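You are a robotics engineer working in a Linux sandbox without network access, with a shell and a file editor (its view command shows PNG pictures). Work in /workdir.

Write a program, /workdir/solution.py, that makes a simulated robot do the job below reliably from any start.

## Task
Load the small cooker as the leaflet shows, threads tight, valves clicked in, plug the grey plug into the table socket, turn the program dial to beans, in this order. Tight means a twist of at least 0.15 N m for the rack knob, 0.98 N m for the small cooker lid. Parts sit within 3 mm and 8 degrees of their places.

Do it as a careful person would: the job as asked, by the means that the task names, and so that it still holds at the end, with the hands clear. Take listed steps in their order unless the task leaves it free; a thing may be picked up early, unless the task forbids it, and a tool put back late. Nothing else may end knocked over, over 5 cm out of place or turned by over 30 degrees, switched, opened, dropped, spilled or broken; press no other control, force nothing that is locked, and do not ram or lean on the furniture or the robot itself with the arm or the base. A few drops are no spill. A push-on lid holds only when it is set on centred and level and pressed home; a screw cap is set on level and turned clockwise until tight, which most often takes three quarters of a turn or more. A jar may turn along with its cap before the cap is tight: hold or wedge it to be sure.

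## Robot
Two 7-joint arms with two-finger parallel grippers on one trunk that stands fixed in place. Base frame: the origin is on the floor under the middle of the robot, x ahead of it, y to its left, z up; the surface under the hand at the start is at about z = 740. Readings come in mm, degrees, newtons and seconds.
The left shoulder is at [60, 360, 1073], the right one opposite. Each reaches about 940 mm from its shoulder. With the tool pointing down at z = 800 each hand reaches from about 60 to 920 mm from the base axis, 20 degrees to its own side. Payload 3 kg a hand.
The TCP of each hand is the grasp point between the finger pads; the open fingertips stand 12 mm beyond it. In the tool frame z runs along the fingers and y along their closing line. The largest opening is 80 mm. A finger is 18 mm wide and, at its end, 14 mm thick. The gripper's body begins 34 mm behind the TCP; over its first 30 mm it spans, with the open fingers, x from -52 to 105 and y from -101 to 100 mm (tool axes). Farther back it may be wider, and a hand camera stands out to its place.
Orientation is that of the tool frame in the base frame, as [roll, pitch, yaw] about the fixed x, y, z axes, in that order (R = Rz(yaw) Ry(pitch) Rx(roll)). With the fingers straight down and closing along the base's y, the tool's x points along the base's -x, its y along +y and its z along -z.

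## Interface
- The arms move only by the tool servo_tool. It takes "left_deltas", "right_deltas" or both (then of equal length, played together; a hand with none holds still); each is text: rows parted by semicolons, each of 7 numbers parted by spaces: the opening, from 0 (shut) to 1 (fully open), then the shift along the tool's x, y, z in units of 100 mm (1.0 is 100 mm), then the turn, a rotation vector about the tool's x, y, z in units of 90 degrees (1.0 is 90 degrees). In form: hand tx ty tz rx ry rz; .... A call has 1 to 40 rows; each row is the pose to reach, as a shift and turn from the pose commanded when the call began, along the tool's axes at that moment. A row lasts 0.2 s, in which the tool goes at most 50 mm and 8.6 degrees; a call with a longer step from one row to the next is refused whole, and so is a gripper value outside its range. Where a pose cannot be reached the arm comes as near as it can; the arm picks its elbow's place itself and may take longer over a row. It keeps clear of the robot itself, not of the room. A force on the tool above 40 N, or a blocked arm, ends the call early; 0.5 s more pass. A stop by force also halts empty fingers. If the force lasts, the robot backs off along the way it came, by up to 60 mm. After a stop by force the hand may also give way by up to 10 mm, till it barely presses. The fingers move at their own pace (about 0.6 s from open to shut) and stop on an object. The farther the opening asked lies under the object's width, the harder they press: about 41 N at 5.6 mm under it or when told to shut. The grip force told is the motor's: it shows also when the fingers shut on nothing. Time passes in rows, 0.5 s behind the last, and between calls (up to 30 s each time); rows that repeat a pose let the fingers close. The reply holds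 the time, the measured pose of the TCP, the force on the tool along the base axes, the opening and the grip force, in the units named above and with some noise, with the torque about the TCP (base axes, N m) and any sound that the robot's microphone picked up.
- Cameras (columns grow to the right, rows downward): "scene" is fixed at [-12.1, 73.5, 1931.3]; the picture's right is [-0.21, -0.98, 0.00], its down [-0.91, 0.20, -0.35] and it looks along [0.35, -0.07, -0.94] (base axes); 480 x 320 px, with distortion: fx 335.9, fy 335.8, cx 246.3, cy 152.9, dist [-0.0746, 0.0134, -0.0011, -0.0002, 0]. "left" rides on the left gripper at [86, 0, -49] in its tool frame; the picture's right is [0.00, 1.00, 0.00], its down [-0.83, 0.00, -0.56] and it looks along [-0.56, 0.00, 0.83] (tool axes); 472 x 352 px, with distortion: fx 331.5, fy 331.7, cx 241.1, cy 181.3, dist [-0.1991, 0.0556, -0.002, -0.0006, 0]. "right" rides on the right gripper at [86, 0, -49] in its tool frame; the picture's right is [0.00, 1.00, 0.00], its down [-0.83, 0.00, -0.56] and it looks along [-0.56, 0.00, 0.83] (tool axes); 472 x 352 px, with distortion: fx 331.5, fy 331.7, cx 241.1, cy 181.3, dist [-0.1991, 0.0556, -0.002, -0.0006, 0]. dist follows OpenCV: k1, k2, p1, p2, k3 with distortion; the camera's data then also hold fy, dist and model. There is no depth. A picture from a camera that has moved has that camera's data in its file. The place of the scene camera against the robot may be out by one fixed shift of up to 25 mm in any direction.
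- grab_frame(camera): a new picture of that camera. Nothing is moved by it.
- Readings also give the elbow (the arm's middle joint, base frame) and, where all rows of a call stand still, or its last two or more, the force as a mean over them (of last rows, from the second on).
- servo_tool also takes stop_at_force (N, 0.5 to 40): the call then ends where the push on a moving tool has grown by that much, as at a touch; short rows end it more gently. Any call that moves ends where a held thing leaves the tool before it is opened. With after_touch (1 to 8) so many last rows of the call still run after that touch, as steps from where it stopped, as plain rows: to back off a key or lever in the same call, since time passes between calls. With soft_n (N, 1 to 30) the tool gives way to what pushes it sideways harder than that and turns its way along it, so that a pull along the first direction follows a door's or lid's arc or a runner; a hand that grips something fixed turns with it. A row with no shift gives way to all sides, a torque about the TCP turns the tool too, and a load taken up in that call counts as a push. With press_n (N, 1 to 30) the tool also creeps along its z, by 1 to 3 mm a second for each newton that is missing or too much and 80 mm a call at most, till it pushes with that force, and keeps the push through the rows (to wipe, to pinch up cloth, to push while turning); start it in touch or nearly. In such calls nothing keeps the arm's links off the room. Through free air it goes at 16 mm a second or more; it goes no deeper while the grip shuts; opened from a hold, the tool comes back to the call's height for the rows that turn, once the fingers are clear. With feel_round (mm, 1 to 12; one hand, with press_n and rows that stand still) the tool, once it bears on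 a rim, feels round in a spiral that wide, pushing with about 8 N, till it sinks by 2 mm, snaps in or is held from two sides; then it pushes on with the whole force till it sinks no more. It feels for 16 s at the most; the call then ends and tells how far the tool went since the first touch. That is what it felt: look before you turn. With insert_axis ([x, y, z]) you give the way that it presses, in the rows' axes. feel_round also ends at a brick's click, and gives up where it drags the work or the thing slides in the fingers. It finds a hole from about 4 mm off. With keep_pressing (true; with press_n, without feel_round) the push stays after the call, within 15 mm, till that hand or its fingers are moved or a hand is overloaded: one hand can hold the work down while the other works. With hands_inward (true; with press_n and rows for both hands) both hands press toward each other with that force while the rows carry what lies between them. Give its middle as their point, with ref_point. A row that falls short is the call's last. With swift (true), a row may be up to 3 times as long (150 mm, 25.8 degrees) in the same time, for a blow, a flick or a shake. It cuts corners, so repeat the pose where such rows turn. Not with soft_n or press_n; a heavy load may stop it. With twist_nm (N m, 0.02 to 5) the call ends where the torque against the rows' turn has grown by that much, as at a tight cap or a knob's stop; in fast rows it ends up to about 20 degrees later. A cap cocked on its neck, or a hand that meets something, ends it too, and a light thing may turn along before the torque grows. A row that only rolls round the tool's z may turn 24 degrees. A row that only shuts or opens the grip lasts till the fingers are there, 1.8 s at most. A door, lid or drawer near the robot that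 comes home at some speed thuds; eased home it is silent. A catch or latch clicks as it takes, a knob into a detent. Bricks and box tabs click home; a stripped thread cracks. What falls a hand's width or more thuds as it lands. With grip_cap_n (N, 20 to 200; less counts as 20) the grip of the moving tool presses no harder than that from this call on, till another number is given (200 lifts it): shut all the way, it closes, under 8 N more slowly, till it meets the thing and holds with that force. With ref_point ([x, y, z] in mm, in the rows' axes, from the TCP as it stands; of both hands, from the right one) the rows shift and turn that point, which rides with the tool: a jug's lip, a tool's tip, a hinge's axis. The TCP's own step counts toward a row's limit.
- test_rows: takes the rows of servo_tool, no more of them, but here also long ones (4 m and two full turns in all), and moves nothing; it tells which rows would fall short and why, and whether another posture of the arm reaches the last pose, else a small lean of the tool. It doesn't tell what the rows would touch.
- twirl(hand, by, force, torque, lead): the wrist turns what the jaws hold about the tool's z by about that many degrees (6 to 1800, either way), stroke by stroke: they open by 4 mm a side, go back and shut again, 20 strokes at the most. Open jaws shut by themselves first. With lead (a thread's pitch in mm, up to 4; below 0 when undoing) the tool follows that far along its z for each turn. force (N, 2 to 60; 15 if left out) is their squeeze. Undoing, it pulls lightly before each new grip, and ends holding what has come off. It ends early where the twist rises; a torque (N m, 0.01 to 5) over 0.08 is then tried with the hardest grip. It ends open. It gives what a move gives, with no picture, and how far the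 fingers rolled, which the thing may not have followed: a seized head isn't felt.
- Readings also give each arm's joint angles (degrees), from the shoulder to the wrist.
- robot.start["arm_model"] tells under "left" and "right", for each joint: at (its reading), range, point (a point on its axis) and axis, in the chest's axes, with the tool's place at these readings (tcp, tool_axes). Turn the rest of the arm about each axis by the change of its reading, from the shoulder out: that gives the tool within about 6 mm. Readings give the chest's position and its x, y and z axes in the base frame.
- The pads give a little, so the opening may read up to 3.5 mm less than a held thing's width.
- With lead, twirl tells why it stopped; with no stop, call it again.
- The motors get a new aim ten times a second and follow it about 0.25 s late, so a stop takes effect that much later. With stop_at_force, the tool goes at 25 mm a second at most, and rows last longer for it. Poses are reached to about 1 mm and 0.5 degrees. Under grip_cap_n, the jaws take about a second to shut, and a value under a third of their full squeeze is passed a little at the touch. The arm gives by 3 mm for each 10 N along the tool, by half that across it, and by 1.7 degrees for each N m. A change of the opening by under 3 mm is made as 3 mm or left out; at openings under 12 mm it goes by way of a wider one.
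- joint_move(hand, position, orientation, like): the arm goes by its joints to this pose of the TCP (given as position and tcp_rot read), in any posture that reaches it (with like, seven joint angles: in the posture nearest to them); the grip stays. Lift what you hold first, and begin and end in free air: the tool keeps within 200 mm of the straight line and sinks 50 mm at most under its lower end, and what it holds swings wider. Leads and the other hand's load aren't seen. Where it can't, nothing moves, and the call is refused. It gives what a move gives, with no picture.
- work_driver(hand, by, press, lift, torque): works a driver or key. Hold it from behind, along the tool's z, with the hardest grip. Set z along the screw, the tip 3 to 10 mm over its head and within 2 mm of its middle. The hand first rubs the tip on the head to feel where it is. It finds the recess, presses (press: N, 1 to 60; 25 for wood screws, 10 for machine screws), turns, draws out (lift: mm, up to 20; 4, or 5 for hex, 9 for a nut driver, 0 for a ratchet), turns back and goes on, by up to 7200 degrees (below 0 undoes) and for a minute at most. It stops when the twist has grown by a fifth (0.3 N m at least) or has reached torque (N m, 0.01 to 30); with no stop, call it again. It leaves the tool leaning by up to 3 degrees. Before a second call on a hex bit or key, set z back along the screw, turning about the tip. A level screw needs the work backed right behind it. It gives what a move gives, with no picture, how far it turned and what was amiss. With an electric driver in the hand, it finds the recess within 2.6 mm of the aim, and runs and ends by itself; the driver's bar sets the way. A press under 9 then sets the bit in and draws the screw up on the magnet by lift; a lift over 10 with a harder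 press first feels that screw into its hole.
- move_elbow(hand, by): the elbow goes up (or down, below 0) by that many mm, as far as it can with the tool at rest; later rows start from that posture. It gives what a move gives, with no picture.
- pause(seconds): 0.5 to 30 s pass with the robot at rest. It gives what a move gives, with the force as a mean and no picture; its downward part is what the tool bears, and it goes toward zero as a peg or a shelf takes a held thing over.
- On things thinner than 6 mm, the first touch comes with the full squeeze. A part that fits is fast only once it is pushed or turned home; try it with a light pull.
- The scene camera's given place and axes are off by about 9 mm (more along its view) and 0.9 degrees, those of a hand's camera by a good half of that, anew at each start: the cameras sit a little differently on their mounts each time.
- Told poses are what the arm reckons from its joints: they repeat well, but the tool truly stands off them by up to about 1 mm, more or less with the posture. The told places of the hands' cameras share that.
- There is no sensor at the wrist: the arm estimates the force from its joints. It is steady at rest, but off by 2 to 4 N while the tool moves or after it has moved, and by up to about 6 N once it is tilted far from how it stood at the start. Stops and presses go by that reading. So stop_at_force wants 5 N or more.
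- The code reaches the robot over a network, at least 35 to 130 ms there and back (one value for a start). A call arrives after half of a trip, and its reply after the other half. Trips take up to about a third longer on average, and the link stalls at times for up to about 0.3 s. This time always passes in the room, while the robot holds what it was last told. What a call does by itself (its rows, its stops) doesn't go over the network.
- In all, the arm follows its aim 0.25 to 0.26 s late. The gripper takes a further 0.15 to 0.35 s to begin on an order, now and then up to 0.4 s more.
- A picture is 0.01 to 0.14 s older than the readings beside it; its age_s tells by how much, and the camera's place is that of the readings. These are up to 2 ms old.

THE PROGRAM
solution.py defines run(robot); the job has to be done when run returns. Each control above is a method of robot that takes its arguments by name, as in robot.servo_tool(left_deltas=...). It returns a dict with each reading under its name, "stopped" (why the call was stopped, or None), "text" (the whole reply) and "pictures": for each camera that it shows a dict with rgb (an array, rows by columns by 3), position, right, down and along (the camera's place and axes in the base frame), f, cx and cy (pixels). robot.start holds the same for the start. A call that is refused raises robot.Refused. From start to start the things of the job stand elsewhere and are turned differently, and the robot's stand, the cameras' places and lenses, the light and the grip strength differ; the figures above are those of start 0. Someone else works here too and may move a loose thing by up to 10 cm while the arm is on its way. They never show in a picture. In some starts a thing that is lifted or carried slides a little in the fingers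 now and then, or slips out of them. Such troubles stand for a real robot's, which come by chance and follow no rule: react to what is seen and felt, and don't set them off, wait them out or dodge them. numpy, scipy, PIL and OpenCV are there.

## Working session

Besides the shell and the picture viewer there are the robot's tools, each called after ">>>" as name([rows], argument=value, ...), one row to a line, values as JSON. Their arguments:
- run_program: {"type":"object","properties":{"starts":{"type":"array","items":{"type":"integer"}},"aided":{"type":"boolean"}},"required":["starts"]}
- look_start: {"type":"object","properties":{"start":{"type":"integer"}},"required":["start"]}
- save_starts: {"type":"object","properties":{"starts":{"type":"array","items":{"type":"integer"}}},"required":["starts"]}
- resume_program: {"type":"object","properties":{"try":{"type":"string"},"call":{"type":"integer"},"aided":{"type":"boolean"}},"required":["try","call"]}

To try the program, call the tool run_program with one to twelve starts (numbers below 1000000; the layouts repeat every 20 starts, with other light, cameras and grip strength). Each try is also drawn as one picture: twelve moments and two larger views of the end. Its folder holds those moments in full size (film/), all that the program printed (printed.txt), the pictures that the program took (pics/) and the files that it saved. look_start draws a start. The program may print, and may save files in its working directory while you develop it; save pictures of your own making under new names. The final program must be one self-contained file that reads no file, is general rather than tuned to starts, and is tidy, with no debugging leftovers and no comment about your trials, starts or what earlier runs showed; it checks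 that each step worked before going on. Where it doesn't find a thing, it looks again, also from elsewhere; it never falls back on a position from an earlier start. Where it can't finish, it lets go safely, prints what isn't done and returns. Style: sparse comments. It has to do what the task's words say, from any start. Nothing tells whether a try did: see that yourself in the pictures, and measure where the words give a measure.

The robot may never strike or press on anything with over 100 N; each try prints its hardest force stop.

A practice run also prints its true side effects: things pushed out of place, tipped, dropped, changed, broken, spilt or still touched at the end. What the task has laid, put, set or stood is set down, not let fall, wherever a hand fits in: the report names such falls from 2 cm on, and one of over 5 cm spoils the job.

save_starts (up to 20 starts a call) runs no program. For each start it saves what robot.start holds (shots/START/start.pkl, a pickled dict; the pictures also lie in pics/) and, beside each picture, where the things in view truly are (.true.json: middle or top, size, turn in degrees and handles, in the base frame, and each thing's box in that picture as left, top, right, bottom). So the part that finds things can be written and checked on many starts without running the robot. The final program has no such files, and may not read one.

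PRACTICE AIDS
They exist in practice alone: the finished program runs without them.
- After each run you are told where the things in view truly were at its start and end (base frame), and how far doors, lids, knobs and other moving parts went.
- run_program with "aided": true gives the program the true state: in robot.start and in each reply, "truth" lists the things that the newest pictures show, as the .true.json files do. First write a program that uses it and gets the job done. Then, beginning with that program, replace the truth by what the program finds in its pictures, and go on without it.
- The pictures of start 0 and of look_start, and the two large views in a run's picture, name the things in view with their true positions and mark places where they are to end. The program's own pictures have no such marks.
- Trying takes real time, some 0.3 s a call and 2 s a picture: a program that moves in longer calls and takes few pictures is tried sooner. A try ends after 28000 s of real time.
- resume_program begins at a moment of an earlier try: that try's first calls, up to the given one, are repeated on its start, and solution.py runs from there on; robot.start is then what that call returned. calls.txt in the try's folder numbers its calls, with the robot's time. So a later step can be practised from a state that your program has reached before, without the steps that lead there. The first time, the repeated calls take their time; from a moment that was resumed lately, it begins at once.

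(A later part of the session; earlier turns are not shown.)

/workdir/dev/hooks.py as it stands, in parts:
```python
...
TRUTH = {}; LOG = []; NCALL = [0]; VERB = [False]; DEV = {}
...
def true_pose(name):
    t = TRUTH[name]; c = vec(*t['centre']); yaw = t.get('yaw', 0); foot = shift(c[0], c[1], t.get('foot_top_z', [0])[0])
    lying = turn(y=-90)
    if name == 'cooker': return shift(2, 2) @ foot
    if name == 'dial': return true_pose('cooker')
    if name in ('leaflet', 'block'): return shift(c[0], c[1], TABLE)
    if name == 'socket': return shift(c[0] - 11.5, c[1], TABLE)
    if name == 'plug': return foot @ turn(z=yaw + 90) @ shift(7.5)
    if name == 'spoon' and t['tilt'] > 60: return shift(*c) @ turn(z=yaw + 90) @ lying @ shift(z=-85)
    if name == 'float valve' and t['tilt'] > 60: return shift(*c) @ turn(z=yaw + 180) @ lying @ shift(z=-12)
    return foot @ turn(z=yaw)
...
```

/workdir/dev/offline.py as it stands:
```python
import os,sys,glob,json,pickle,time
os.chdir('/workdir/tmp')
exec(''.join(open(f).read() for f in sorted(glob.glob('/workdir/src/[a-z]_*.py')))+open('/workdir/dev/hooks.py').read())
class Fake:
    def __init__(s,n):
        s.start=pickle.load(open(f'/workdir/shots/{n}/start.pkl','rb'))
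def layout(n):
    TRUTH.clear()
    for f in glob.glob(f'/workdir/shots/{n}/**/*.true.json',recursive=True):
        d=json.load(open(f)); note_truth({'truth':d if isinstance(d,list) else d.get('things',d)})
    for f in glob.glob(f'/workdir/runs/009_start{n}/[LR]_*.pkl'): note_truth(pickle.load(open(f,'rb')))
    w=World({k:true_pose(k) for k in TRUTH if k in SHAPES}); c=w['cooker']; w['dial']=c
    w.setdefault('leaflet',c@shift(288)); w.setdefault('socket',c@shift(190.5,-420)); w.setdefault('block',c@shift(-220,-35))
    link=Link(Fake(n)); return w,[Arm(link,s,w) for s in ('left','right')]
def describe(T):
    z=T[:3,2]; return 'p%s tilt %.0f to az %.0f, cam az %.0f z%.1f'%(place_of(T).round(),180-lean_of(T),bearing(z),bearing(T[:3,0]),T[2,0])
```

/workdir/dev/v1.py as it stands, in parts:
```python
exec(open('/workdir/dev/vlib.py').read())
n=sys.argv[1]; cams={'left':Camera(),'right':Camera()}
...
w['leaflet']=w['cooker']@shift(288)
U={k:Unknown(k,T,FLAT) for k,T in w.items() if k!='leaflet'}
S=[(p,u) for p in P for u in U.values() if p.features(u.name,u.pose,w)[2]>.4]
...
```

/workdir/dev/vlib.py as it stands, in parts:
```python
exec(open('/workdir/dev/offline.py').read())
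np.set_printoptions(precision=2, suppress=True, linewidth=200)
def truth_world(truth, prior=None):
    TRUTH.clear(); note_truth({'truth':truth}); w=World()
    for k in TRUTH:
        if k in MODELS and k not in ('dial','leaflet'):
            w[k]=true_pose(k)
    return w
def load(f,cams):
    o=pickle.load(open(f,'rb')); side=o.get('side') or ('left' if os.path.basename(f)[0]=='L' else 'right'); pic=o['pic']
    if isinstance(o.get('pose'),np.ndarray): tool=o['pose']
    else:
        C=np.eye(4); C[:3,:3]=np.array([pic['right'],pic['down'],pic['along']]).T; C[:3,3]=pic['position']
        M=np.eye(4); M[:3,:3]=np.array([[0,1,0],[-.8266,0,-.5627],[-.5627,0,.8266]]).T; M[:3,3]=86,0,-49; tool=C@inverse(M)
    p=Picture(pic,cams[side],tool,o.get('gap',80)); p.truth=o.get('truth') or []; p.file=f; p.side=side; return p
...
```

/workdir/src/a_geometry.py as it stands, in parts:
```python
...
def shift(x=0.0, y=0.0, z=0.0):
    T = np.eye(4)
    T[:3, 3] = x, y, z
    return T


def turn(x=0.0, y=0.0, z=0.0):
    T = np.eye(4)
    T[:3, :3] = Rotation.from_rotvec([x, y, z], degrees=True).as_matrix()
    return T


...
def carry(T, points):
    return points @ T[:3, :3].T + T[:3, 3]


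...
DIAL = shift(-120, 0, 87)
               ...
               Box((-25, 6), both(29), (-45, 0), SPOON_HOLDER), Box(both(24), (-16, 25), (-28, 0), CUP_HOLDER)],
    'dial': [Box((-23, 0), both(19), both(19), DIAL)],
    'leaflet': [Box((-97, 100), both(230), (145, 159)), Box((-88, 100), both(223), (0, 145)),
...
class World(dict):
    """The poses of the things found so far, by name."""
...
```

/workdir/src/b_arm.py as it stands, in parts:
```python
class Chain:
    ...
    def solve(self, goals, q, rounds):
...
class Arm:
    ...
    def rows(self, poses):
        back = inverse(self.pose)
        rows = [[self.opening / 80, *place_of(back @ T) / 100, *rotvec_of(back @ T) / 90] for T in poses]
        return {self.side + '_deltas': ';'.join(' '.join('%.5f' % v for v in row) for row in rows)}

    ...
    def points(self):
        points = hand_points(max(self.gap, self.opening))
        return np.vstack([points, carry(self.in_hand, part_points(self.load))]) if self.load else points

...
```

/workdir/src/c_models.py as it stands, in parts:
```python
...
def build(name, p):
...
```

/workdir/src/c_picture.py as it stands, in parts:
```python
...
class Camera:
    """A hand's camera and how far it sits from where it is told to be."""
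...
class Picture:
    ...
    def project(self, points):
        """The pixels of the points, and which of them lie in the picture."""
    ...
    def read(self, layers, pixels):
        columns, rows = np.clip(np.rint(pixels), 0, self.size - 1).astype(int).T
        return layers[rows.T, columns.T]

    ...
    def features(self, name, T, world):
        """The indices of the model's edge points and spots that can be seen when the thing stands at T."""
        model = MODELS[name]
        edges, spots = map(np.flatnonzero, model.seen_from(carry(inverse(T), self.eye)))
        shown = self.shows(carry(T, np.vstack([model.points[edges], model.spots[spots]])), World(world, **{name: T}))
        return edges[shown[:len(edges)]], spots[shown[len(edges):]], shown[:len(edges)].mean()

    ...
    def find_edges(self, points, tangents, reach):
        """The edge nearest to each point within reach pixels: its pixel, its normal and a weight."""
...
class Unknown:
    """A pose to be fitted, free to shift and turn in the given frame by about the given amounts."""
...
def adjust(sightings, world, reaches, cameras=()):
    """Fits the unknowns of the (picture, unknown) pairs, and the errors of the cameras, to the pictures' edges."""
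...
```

View /workdir/tmp/m.png

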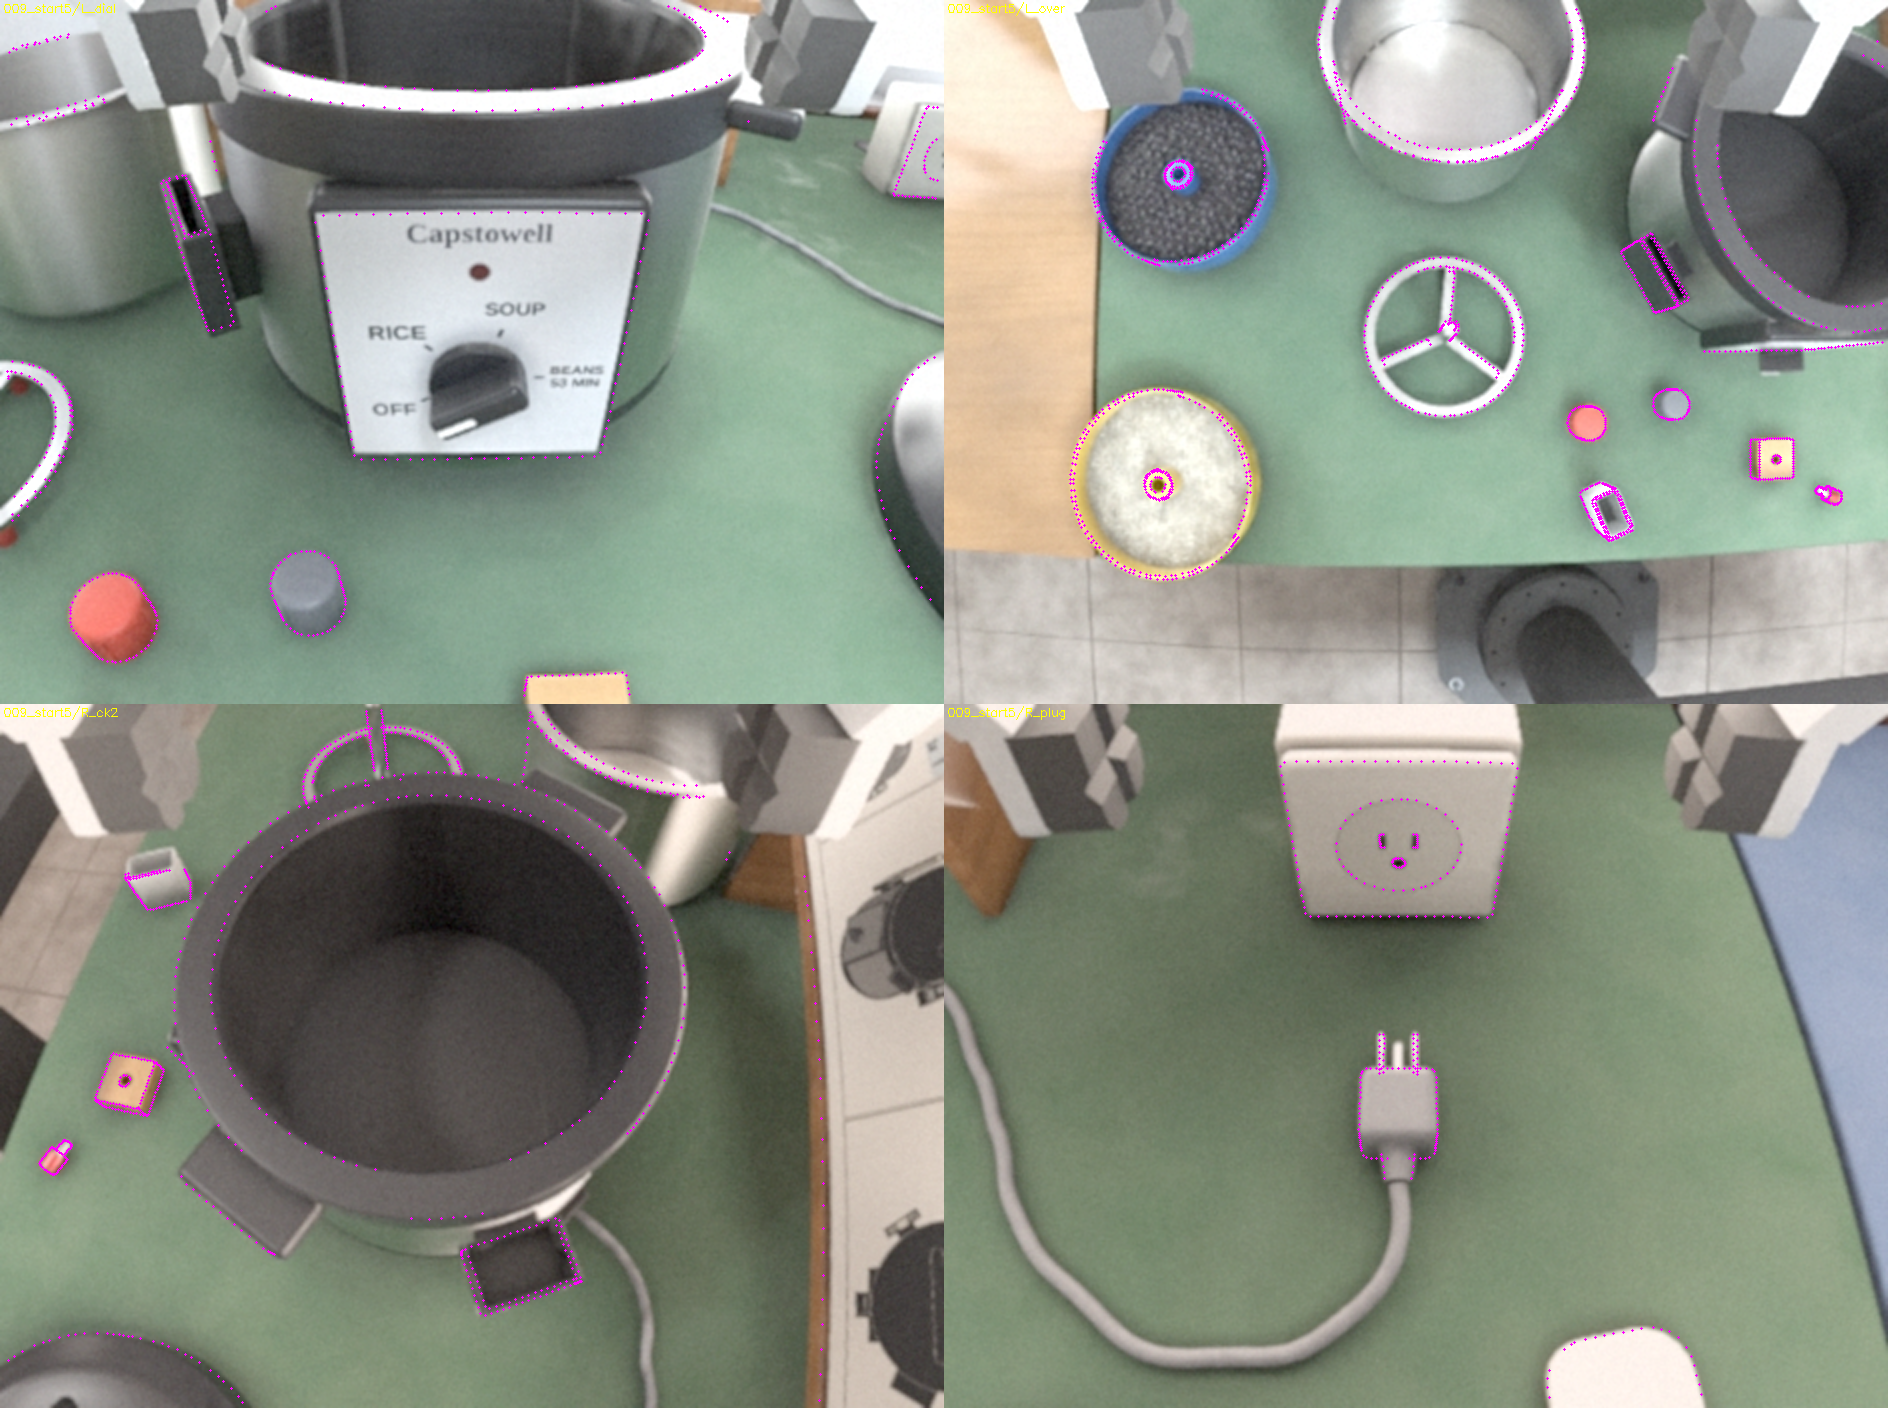

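```bash
cd /workdir && export OMP_NUM_THREADS=1 OPENBLAS_NUM_THREADS=1 && sed -i "s/'dial': \[Box((-23, 0), both(19), both(19), DIAL)\]/'dial': [Tube(19, (0, 23), None, turn(y=-90))]/" src/a_geometry.py && python - <<'E'
s=open('dev/hooks.py').read()
s=s.replace("if name == 'dial': return true_pose('cooker')","if name == 'dial': return shift(c[0] + 7, c[1], 827) @ turn(x=t.get('now', 0) - 120)")
open('dev/hooks.py','w').write(s)
s=open('dev/offline.py').read()
s=s.replace("w['dial']=c","w['dial']=c@DIAL")
open('dev/offline.py','w').write(s)
s=open('dev/vlib.py').read()
s=s.replace("k not in ('dial','leaflet')","k!='leaflet'")
s+='''
def dataset(d):
    cams={'left':Camera(),'right':Camera()}; S=[]; shared={}; last=World()
    files=sorted(glob.glob(d+'/[LR]_*.pkl')+glob.glob(d+'/*_look.pkl')+glob.glob(d+'/*_over.pkl')*('009' not in d))
    for f in files:
        p=load(f,cams); w=truth_world(p.truth)
        for k in list(w):
            t=TRUTH[k]
            if (k in('float valve','spoon') and 5<t['tilt']<85) or (k not in ('float valve','spoon','plug','dial') and t.get('tilt',0)>2): del w[k]
            elif k=='float valve' and t['tilt']>60 and t['foot_top_z']!=[740,754]: del w[k]
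        last.update(w); last['leaflet']=last['cooker']@shift(288) if 'cooker' in last else np.eye(4); p.world=World(last); p.items=[]
        for k,T in w.items():
            if k=='dial' and 'cooker' not in w: continue
            key=(k,)+tuple(T.round(1).ravel())
            up=T[2,3]>760 and k!='dial'
            u=shared.setdefault(key,Unknown(k,T,(1,1,.5*up,0,0,2) if k!='dial' else (1,1,1,1,0,0)))
            if p.features(k,T,p.world)[2]>.3: p.items.append(u); S.append((p,u))
    return cams,S
_features=Picture.features
Picture.features=lambda s,name,T,world:_features(s,name,T,getattr(s,'world',world))
'''
open('dev/vlib.py','w').write(s)
E
cat > dev/v2.py <<'E'
exec(open('/workdir/dev/vlib.py').read())
D=[dataset(f'/workdir/runs/009_start{n}') for n in (2,3,5,12,14,16)]+[dataset(f'/workdir/runs/011_start{n}') for n in (2,3,4,5,6,7)]
def fit_dims(name,S,reach,names):
    p0=np.array(DIMS[name],float); m=build(name,p0); dP=[]
    for i in range(len(p0)):
        for e in (1e-4,-1e-4,1e-6):
            p=p0.copy(); p[i]+=e; m2=build(name,p)
            if len(m2.points)==len(m.points): dP.append((m2.points-m.points)/e); break
        else: dP.append(m.points*0)
    dP=np.array(dP); A=np.eye(len(p0))*2; b=np.zeros(len(p0)); res=[]; rows=[]
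    for pic,u in S:
        if u.name not in names: continue
        T=u.pose; e=pic.features(u.name,T,None)[0]
        if len(e)<6: continue
        pts=carry(T,m.points[e]); tg,n,wt=pic.find_edges(pts,m.tangents[e]@T[:3,:3].T,reach)
        px=pic.project(pts+np.eye(4,3,-1)[:,None]*.1)[0]; pulls=((px[1:]-px[0])*n).sum(-1).T*10; miss=((tg-px[0])*n).sum(1)
        rows.append((np.einsum('knj,nj->nk',dP[:,e],pulls@T[:3,:3]),miss,wt*min(1,150/len(e))))
    J,miss,wt=(np.concatenate(c) for c in zip(*rows)); x=np.zeros(len(p0))
    for _ in range(6):
        w=wt/(1+((miss-J@x)/max(.4,reach/4))**2); x=np.linalg.solve(A*5+J.T@(J*w[:,None]),J.T@(miss*w))
    for k in names: DIMS[k]=(p0+x).round(2).tolist(); MODELS[k]=build(k,DIMS[k])
    return np.median(abs(miss-J@x)[wt>.5])
for it,(r1,r2) in enumerate([((12,8,5,3),5),((3,),4),((3,),3),((2,),2),((1.5,),2)]):
    for cams,S in D: adjust(S,None,r1,list(cams.values()))
    S=[s for _,SS in D for s in SS]
    for name in DIMS:
        if name in ('rice pan','leaflet'): continue
        e=fit_dims(name,S,r2,[name,'rice pan'] if name=='bean pan' else [name])
        if it==4: print(name,'%.2f'%e,np.round(DIMS[name],1).tolist())
for cams,S in D:
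    U={id(u):u for _,u in S}.values(); print(cams['left'].error,cams['right'].error,np.median([u.change[:2] for u in U],0))
allU={id(u):u for _,SS in D for _,u in SS}.values()
for k in DIMS:
    c=[np.r_[u.first[:3,:3].T@u.change[:3],u.change[3:]] for u in allU if u.name==k]
    if c: print(k,np.mean(c,0),np.std(c,0))
json.dump(DIMS,open('/workdir/tmp/dims.json','w'))
pickle.dump([({k:c.error for k,c in cams.items()},[(p.file,u.name,u.pose) for p,u in S]) for cams,S in D],open('/workdir/tmp/fits.pkl','wb'))
E
time python dev/v2.py
```

```text
Traceback (most recent call last):
  File "/workdir/dev/v2.py", line 28, in <module>
    e=fit_dims(name,S,r2,[name,'rice pan'] if name=='bean pan' else [name])
  File "/workdir/dev/v2.py", line 18, in fit_dims
    J,miss,wt=(np.concatenate(c) for c in zip(*rows)); x=np.zeros(len(p0))
    ^^^^^^^^^
ValueError: not enough values to unpack (expected 3, got 0)

real	0m44.853s
user	0m41.351s
sys	0m3.133s
```

```bash
cd /workdir && export OMP_NUM_THREADS=1 OPENBLAS_NUM_THREADS=1 && python - <<'E'
exec(open('/workdir/dev/vlib.py').read())
cams,S=dataset('/workdir/runs/011_start2')
import collections; print(collections.Counter(u.name for p,u in S))
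p=load(glob.glob('/workdir/runs/011_start2/*dial_look.pkl')[0],cams); w=truth_world(p.truth); print(TRUTH['dial'],w['dial']); print([len(x) for x in p.features('dial',w['dial'],w)[:2]])
E
```

```text
Counter({'rice pan': 7, 'knob': 6, 'float valve': 6, 'steam valve': 5, 'lid': 5, 'pot': 4, 'drip cup': 4, 'spoon': 4, 'block': 4, 'plug': 4, 'rack': 3, 'bean pan': 2, 'cooker': 2, 'dial': 2})
{'name': 'program dial', 'centre': [463.0, -74.0, 827.0], 'handles': [[457.0, -74.0, 827.0]], 'moves': 'turns', 'axis': [1.0, 0.0, 0.0], 'pivot': [470.0, -74.0, 827.0], 'now': 210.0, 'shut_open': [0.0, 210.0]} [[  1.   0.   0. 470.]
 [  0.   0.  -1. -74.]
 [  0.   1.   0. 827.]
 [  0.   0.   0.   1.]]
[84, 28]
```

```bash
cd /workdir && export OMP_NUM_THREADS=1 OPENBLAS_NUM_THREADS=1 && sed -i "s/'plug','dial') and/'plug','dial','socket') and/" dev/vlib.py && time python dev/v2.py
```

```text
bean pan 0.52 [79.4, 81.9, 80.1, 13.6, 6.4]
knob 0.24 [15.3, 22.0, 2.8, 1.0]
steam valve 0.36 [13.5, 24.0, 2.5, -0.1]
pot 0.31 [93.4, 100.1, 139.6, 91.0, 138.4]
rack 0.22 [70.4, 61.6, 15.4, 5.8, 96.8, 3.1, 110.0, 4.2, 15.3]
lid 0.34 [114.4, 114.8, 23.9, 11.3, 3.5, 4.0, 9.2, 0.4, -0.4, 1.2, 0.3, 0.4, 0.4, 0.4, 0.5]
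float valve 0.43 [2.9, 10.9, 6.5, 23.6]
drip cup 0.42 [19.8, 11.3, 42.9, 19.8, 11.8, 0.4, 1.8]
spoon 0.31 [2.0, 13.2, 19.8, 25.4, 54.0, 73.5, 8.8, 6.7, 168.6]
plug 0.40 [27.4, 13.4, 24.2, 3.4, 6.4, 16.8, 4.1, 15.9, 19.8, 4.4]
socket 0.34 [42.0, 5.8, 88.0, 25.6, 46.4, 6.2, 50.4, 38.4, 1.4, 3.7, 2.4]
block 0.33 [18.0, 15.5, 3.9]
cooker 0.37 [114.4, 97.1, 184.8, 138.4, 26.2, 177.3, 167.2, 119.2, 50.4, 43.0, 156.0, 4.8, 29.0, 47.4, 23.2, 13.8, 22.7, -0.3, 0.3, -0.4, -0.2, -0.4, 1.0]
dial 0.23 [17.5, 4.7, 22.0, 1.9, 16.1, 1.8]
[ 2.37 -5.36 -2.3  -0.02 -0.05  0.29] [ 2.35  6.4  12.21 -0.55 -0.17  0.28] [ 0.23 -0.21]
[-0.73  0.99 -8.72  0.61 -0.4  -0.47] [-2.95 -1.4   6.12 -0.02  0.1   0.39] [-1.01  0.37]
[ 6.51 -3.54  2.72  0.08 -0.13  0.22] [ 0.53  1.44  7.41  0.   -0.32 -0.12] [-1.18  0.01]
[-3.    0.8   4.46 -0.03  0.33 -0.32] [-4.25 -4.49  2.37 -0.39  0.1  -0.06] [0.41 0.36]
[ 0.13 -1.43 -9.59 -0.18  0.23 -0.6 ] [ 1.26 -4.88  9.21  0.24 -0.26 -0.47] [-0.31 -0.41]
[ 2.3  -3.83  6.28  0.4   0.4  -0.35] [ 0.81  2.75  9.89  0.2  -0.37  0.07] [ 0.   -0.69]
[ 1.85 -4.15 -1.98  0.04 -0.06  0.44] [ 0.97 -0.31  4.05 -1.14  0.11  0.08] [ 0.23 -0.08]
[ 0.16  0.07 -8.26  0.49 -0.49 -0.45] [-3.01 -0.75  6.08  0.03  0.02  0.3 ] [-0.67  0.15]
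[-3.41 -3.73  8.87  0.11  0.37  0.04] [-2.66 -3.24  3.52 -0.35  0.14 -0.45] [-0.18  0.33]
[ 0.74 -1.34  1.86  0.4   0.39 -0.06] [-0.22  1.85  7.24  0.04 -0.1  -0.03] [-0.48 -0.09]
[ 1.4   2.18 -2.87 -0.74  0.37  0.04] [ 1.74  0.58 -3.94 -0.52 -0.18  0.18] [-0.31  0.73]
[-1.    6.62 -5.72  0.37  0.39  0.1 ] [-2.19 -1.23  4.04 -0.3   0.15  0.09] [-0.82  0.33]
bean pan [-0.08  0.48 -0.06  0.    0.    0.05] [0.84 0.76 0.19 0.   0.   0.25]
knob [-0.16 -0.05 -0.28  0.    0.   -0.1 ] [1.41 1.25 0.44 0.   0.   0.38]
steam valve [-0.29  0.08  0.01  0.    0.   -0.06] [0.78 0.8  0.2  0.   0.   0.25]
pot [-0.26 -0.58  0.04  0.    0.   -0.03] [1.19 1.47 0.34 0.   0.   0.17]
rack [-0.2   0.38 -0.08  0.    0.   -0.01] [0.76 0.73 0.13 0.   0.   0.08]
lid [-0.15 -0.45 -0.14  0.    0.   -0.79] [0.67 0.45 0.36 0.   0.   0.6 ]
float valve [-0.15  0.14  0.16  0.    0.   -0.34] [1.01 0.62 0.61 0.   0.   0.85]
drip cup [-0.09 -0.15  0.06  0.    0.   -0.02] [0.63 0.96 0.4  0.   0.   0.69]
spoon [ 0.11  0.46  0.12  0.    0.   -0.12] [0.8  0.66 0.65 0.   0.   0.56]
plug [ 1.3   0.59  0.1   0.    0.   -0.09] [1.22 0.66 0.18 0.   0.   0.65]
socket [-0.19  0.36  0.    0.    0.   -0.32] [1.23 0.7  0.   0.   0.   1.  ]
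block [-0.55  0.03  0.    0.    0.    0.1 ] [0.87 0.67 0.   0.   0.   0.27]
cooker [-0.25  0.55  0.    0.    0.   -0.04] [0.66 0.64 0.   0.   0.   0.07]
dial [ 1.67  0.38 -0.06  0.01  0.    0.  ] [1.58 1.11 1.34 0.4  0.   0.  ]
rice pan [-0.24 -0.27  0.1   0.    0.    0.03] [0.8  1.36 0.5  0.   0.   0.28]
real	1m20.848s
user	1m18.529s
sys	0m2.206s
```

```bash
cd /workdir && ls -la . src dev && wc -l src/*
```

```text
.:
total 116
drwxr-xr-x 10 agent agent  4096 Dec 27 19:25 .
drwxr-xr-x 22 root  root   4096 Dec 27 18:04 ..
drwxr-xr-x  2 agent agent  4096 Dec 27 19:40 __pycache__
drwxr-xr-x  2 agent agent  4096 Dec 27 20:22 dev
drwxr-xr-x  2 agent agent  4096 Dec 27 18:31 pics
drwxr-xr-x 30 agent agent  4096 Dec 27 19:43 runs
drwxr-xr-x 22 agent agent  4096 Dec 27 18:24 shots
-rw-r--r--  1 agent agent 43193 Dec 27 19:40 solution.py
drwxr-xr-x  2 agent agent  4096 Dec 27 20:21 src
drwxr-xr-x  3 agent agent  4096 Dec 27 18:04 start0
drwxr-xr-x  2 agent agent  4096 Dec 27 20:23 tmp
-rw-r--r--  1 agent agent 23031 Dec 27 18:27 truth_all.txt

dev:
total 164
drwxr-xr-x  2 agent agent 4096 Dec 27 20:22 .
drwxr-xr-x 10 agent agent 4096 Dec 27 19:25 ..
-rwxr-xr-x  1 agent agent  118 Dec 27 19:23 build.sh
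-rw-r--r--  1 agent agent  968 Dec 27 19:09 crop.py
-rw-r--r--  1 agent agent  605 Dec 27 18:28 e1.py
-rw-r--r--  1 agent agent 1497 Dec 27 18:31 e2.py
-rw-r--r--  1 agent agent  999 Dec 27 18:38 e3.py
-rw-r--r--  1 agent agent 1331 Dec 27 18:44 e4.py
-rw-r--r--  1 agent agent 1639 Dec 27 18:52 e5.py
-rw-r--r--  1 agent agent 1475 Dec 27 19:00 e6.py
-rw-r--r--  1 agent agent 2414 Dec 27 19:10 e7.py
-rw-r--r--  1 agent agent 4524 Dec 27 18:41 fit0.py
-rw-r--r--  1 agent agent 3016 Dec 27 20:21 hooks.py
-rw-r--r--  1 agent agent 1952 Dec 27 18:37 kin.py
-rw-r--r--  1 agent agent 4122 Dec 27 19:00 kin2.py
-rwxr-xr-x  1 agent agent  258 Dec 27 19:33 lg.sh
-rw-r--r--  1 agent agent 2671 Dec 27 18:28 lib0.py
-rw-r--r--  1 agent agent 3527 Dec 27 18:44 lib1.py
-rw-r--r--  1 agent agent  827 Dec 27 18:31 mont.py
-rw-r--r--  1 agent agent 1053 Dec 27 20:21 offline.py
-rw-r--r--  1 agent agent 1071 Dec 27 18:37 t1.py
-rw-r--r--  1 agent agent  730 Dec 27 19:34 t10.py
-rw-r--r--  1 agent agent  886 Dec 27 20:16 t11.py
-rw-r--r--  1 agent agent  953 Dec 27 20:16 t12.py
-rw-r--r--  1 agent agent 1850 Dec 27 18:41 t2.py
-rw-r--r--  1 agent agent 1043 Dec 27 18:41 t3.py
-rw-r--r--  1 agent agent 2007 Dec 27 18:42 t4.py
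-rw-r--r--  1 agent agent 1597 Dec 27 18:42 t5.py
-rw-r--r--  1 agent agent 1978 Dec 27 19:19 t6.py
-rw-r--r--  1 agent agent 1474 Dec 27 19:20 t7.py
-rw-r--r--  1 agent agent  646 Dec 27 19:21 t8.py
-rw-r--r--  1 agent agent 1323 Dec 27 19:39 t9.py
-rw-r--r--  1 agent agent  745 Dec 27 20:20 v1.py
-rw-r--r--  1 agent agent 2302 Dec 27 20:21 v2.py
-rw-r--r--  1 agent agent 1869 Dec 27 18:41 vis0.py
-rw-r--r--  1 agent agent 2960 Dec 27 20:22 vlib.py
-rw-r--r--  1 agent agent 6336 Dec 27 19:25 x1.py
-rw-r--r--  1 agent agent 1861 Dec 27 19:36 x2.py

src:
total 76
drwxr-xr-x  2 agent agent  4096 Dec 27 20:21 .
drwxr-xr-x 10 agent agent  4096 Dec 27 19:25 ..
-rw-r--r--  1 agent agent  9399 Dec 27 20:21 a_geometry.py
-rw-r--r--  1 agent agent 11029 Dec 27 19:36 b_arm.py
-rw-r--r--  1 agent agent  9859 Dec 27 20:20 c_models.py
-rw-r--r--  1 agent agent  9079 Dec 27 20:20 c_picture.py
-rw-r--r--  1 agent agent  7440 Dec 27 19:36 d_plan.py
-rw-r--r--  1 agent agent 12022 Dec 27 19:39 e_job.py
  237 src/a_geometry.py
  231 src/b_arm.py
  165 src/c_models.py
  171 src/c_picture.py
  150 src/d_plan.py
  285 src/e_job.py
 1239 total
```

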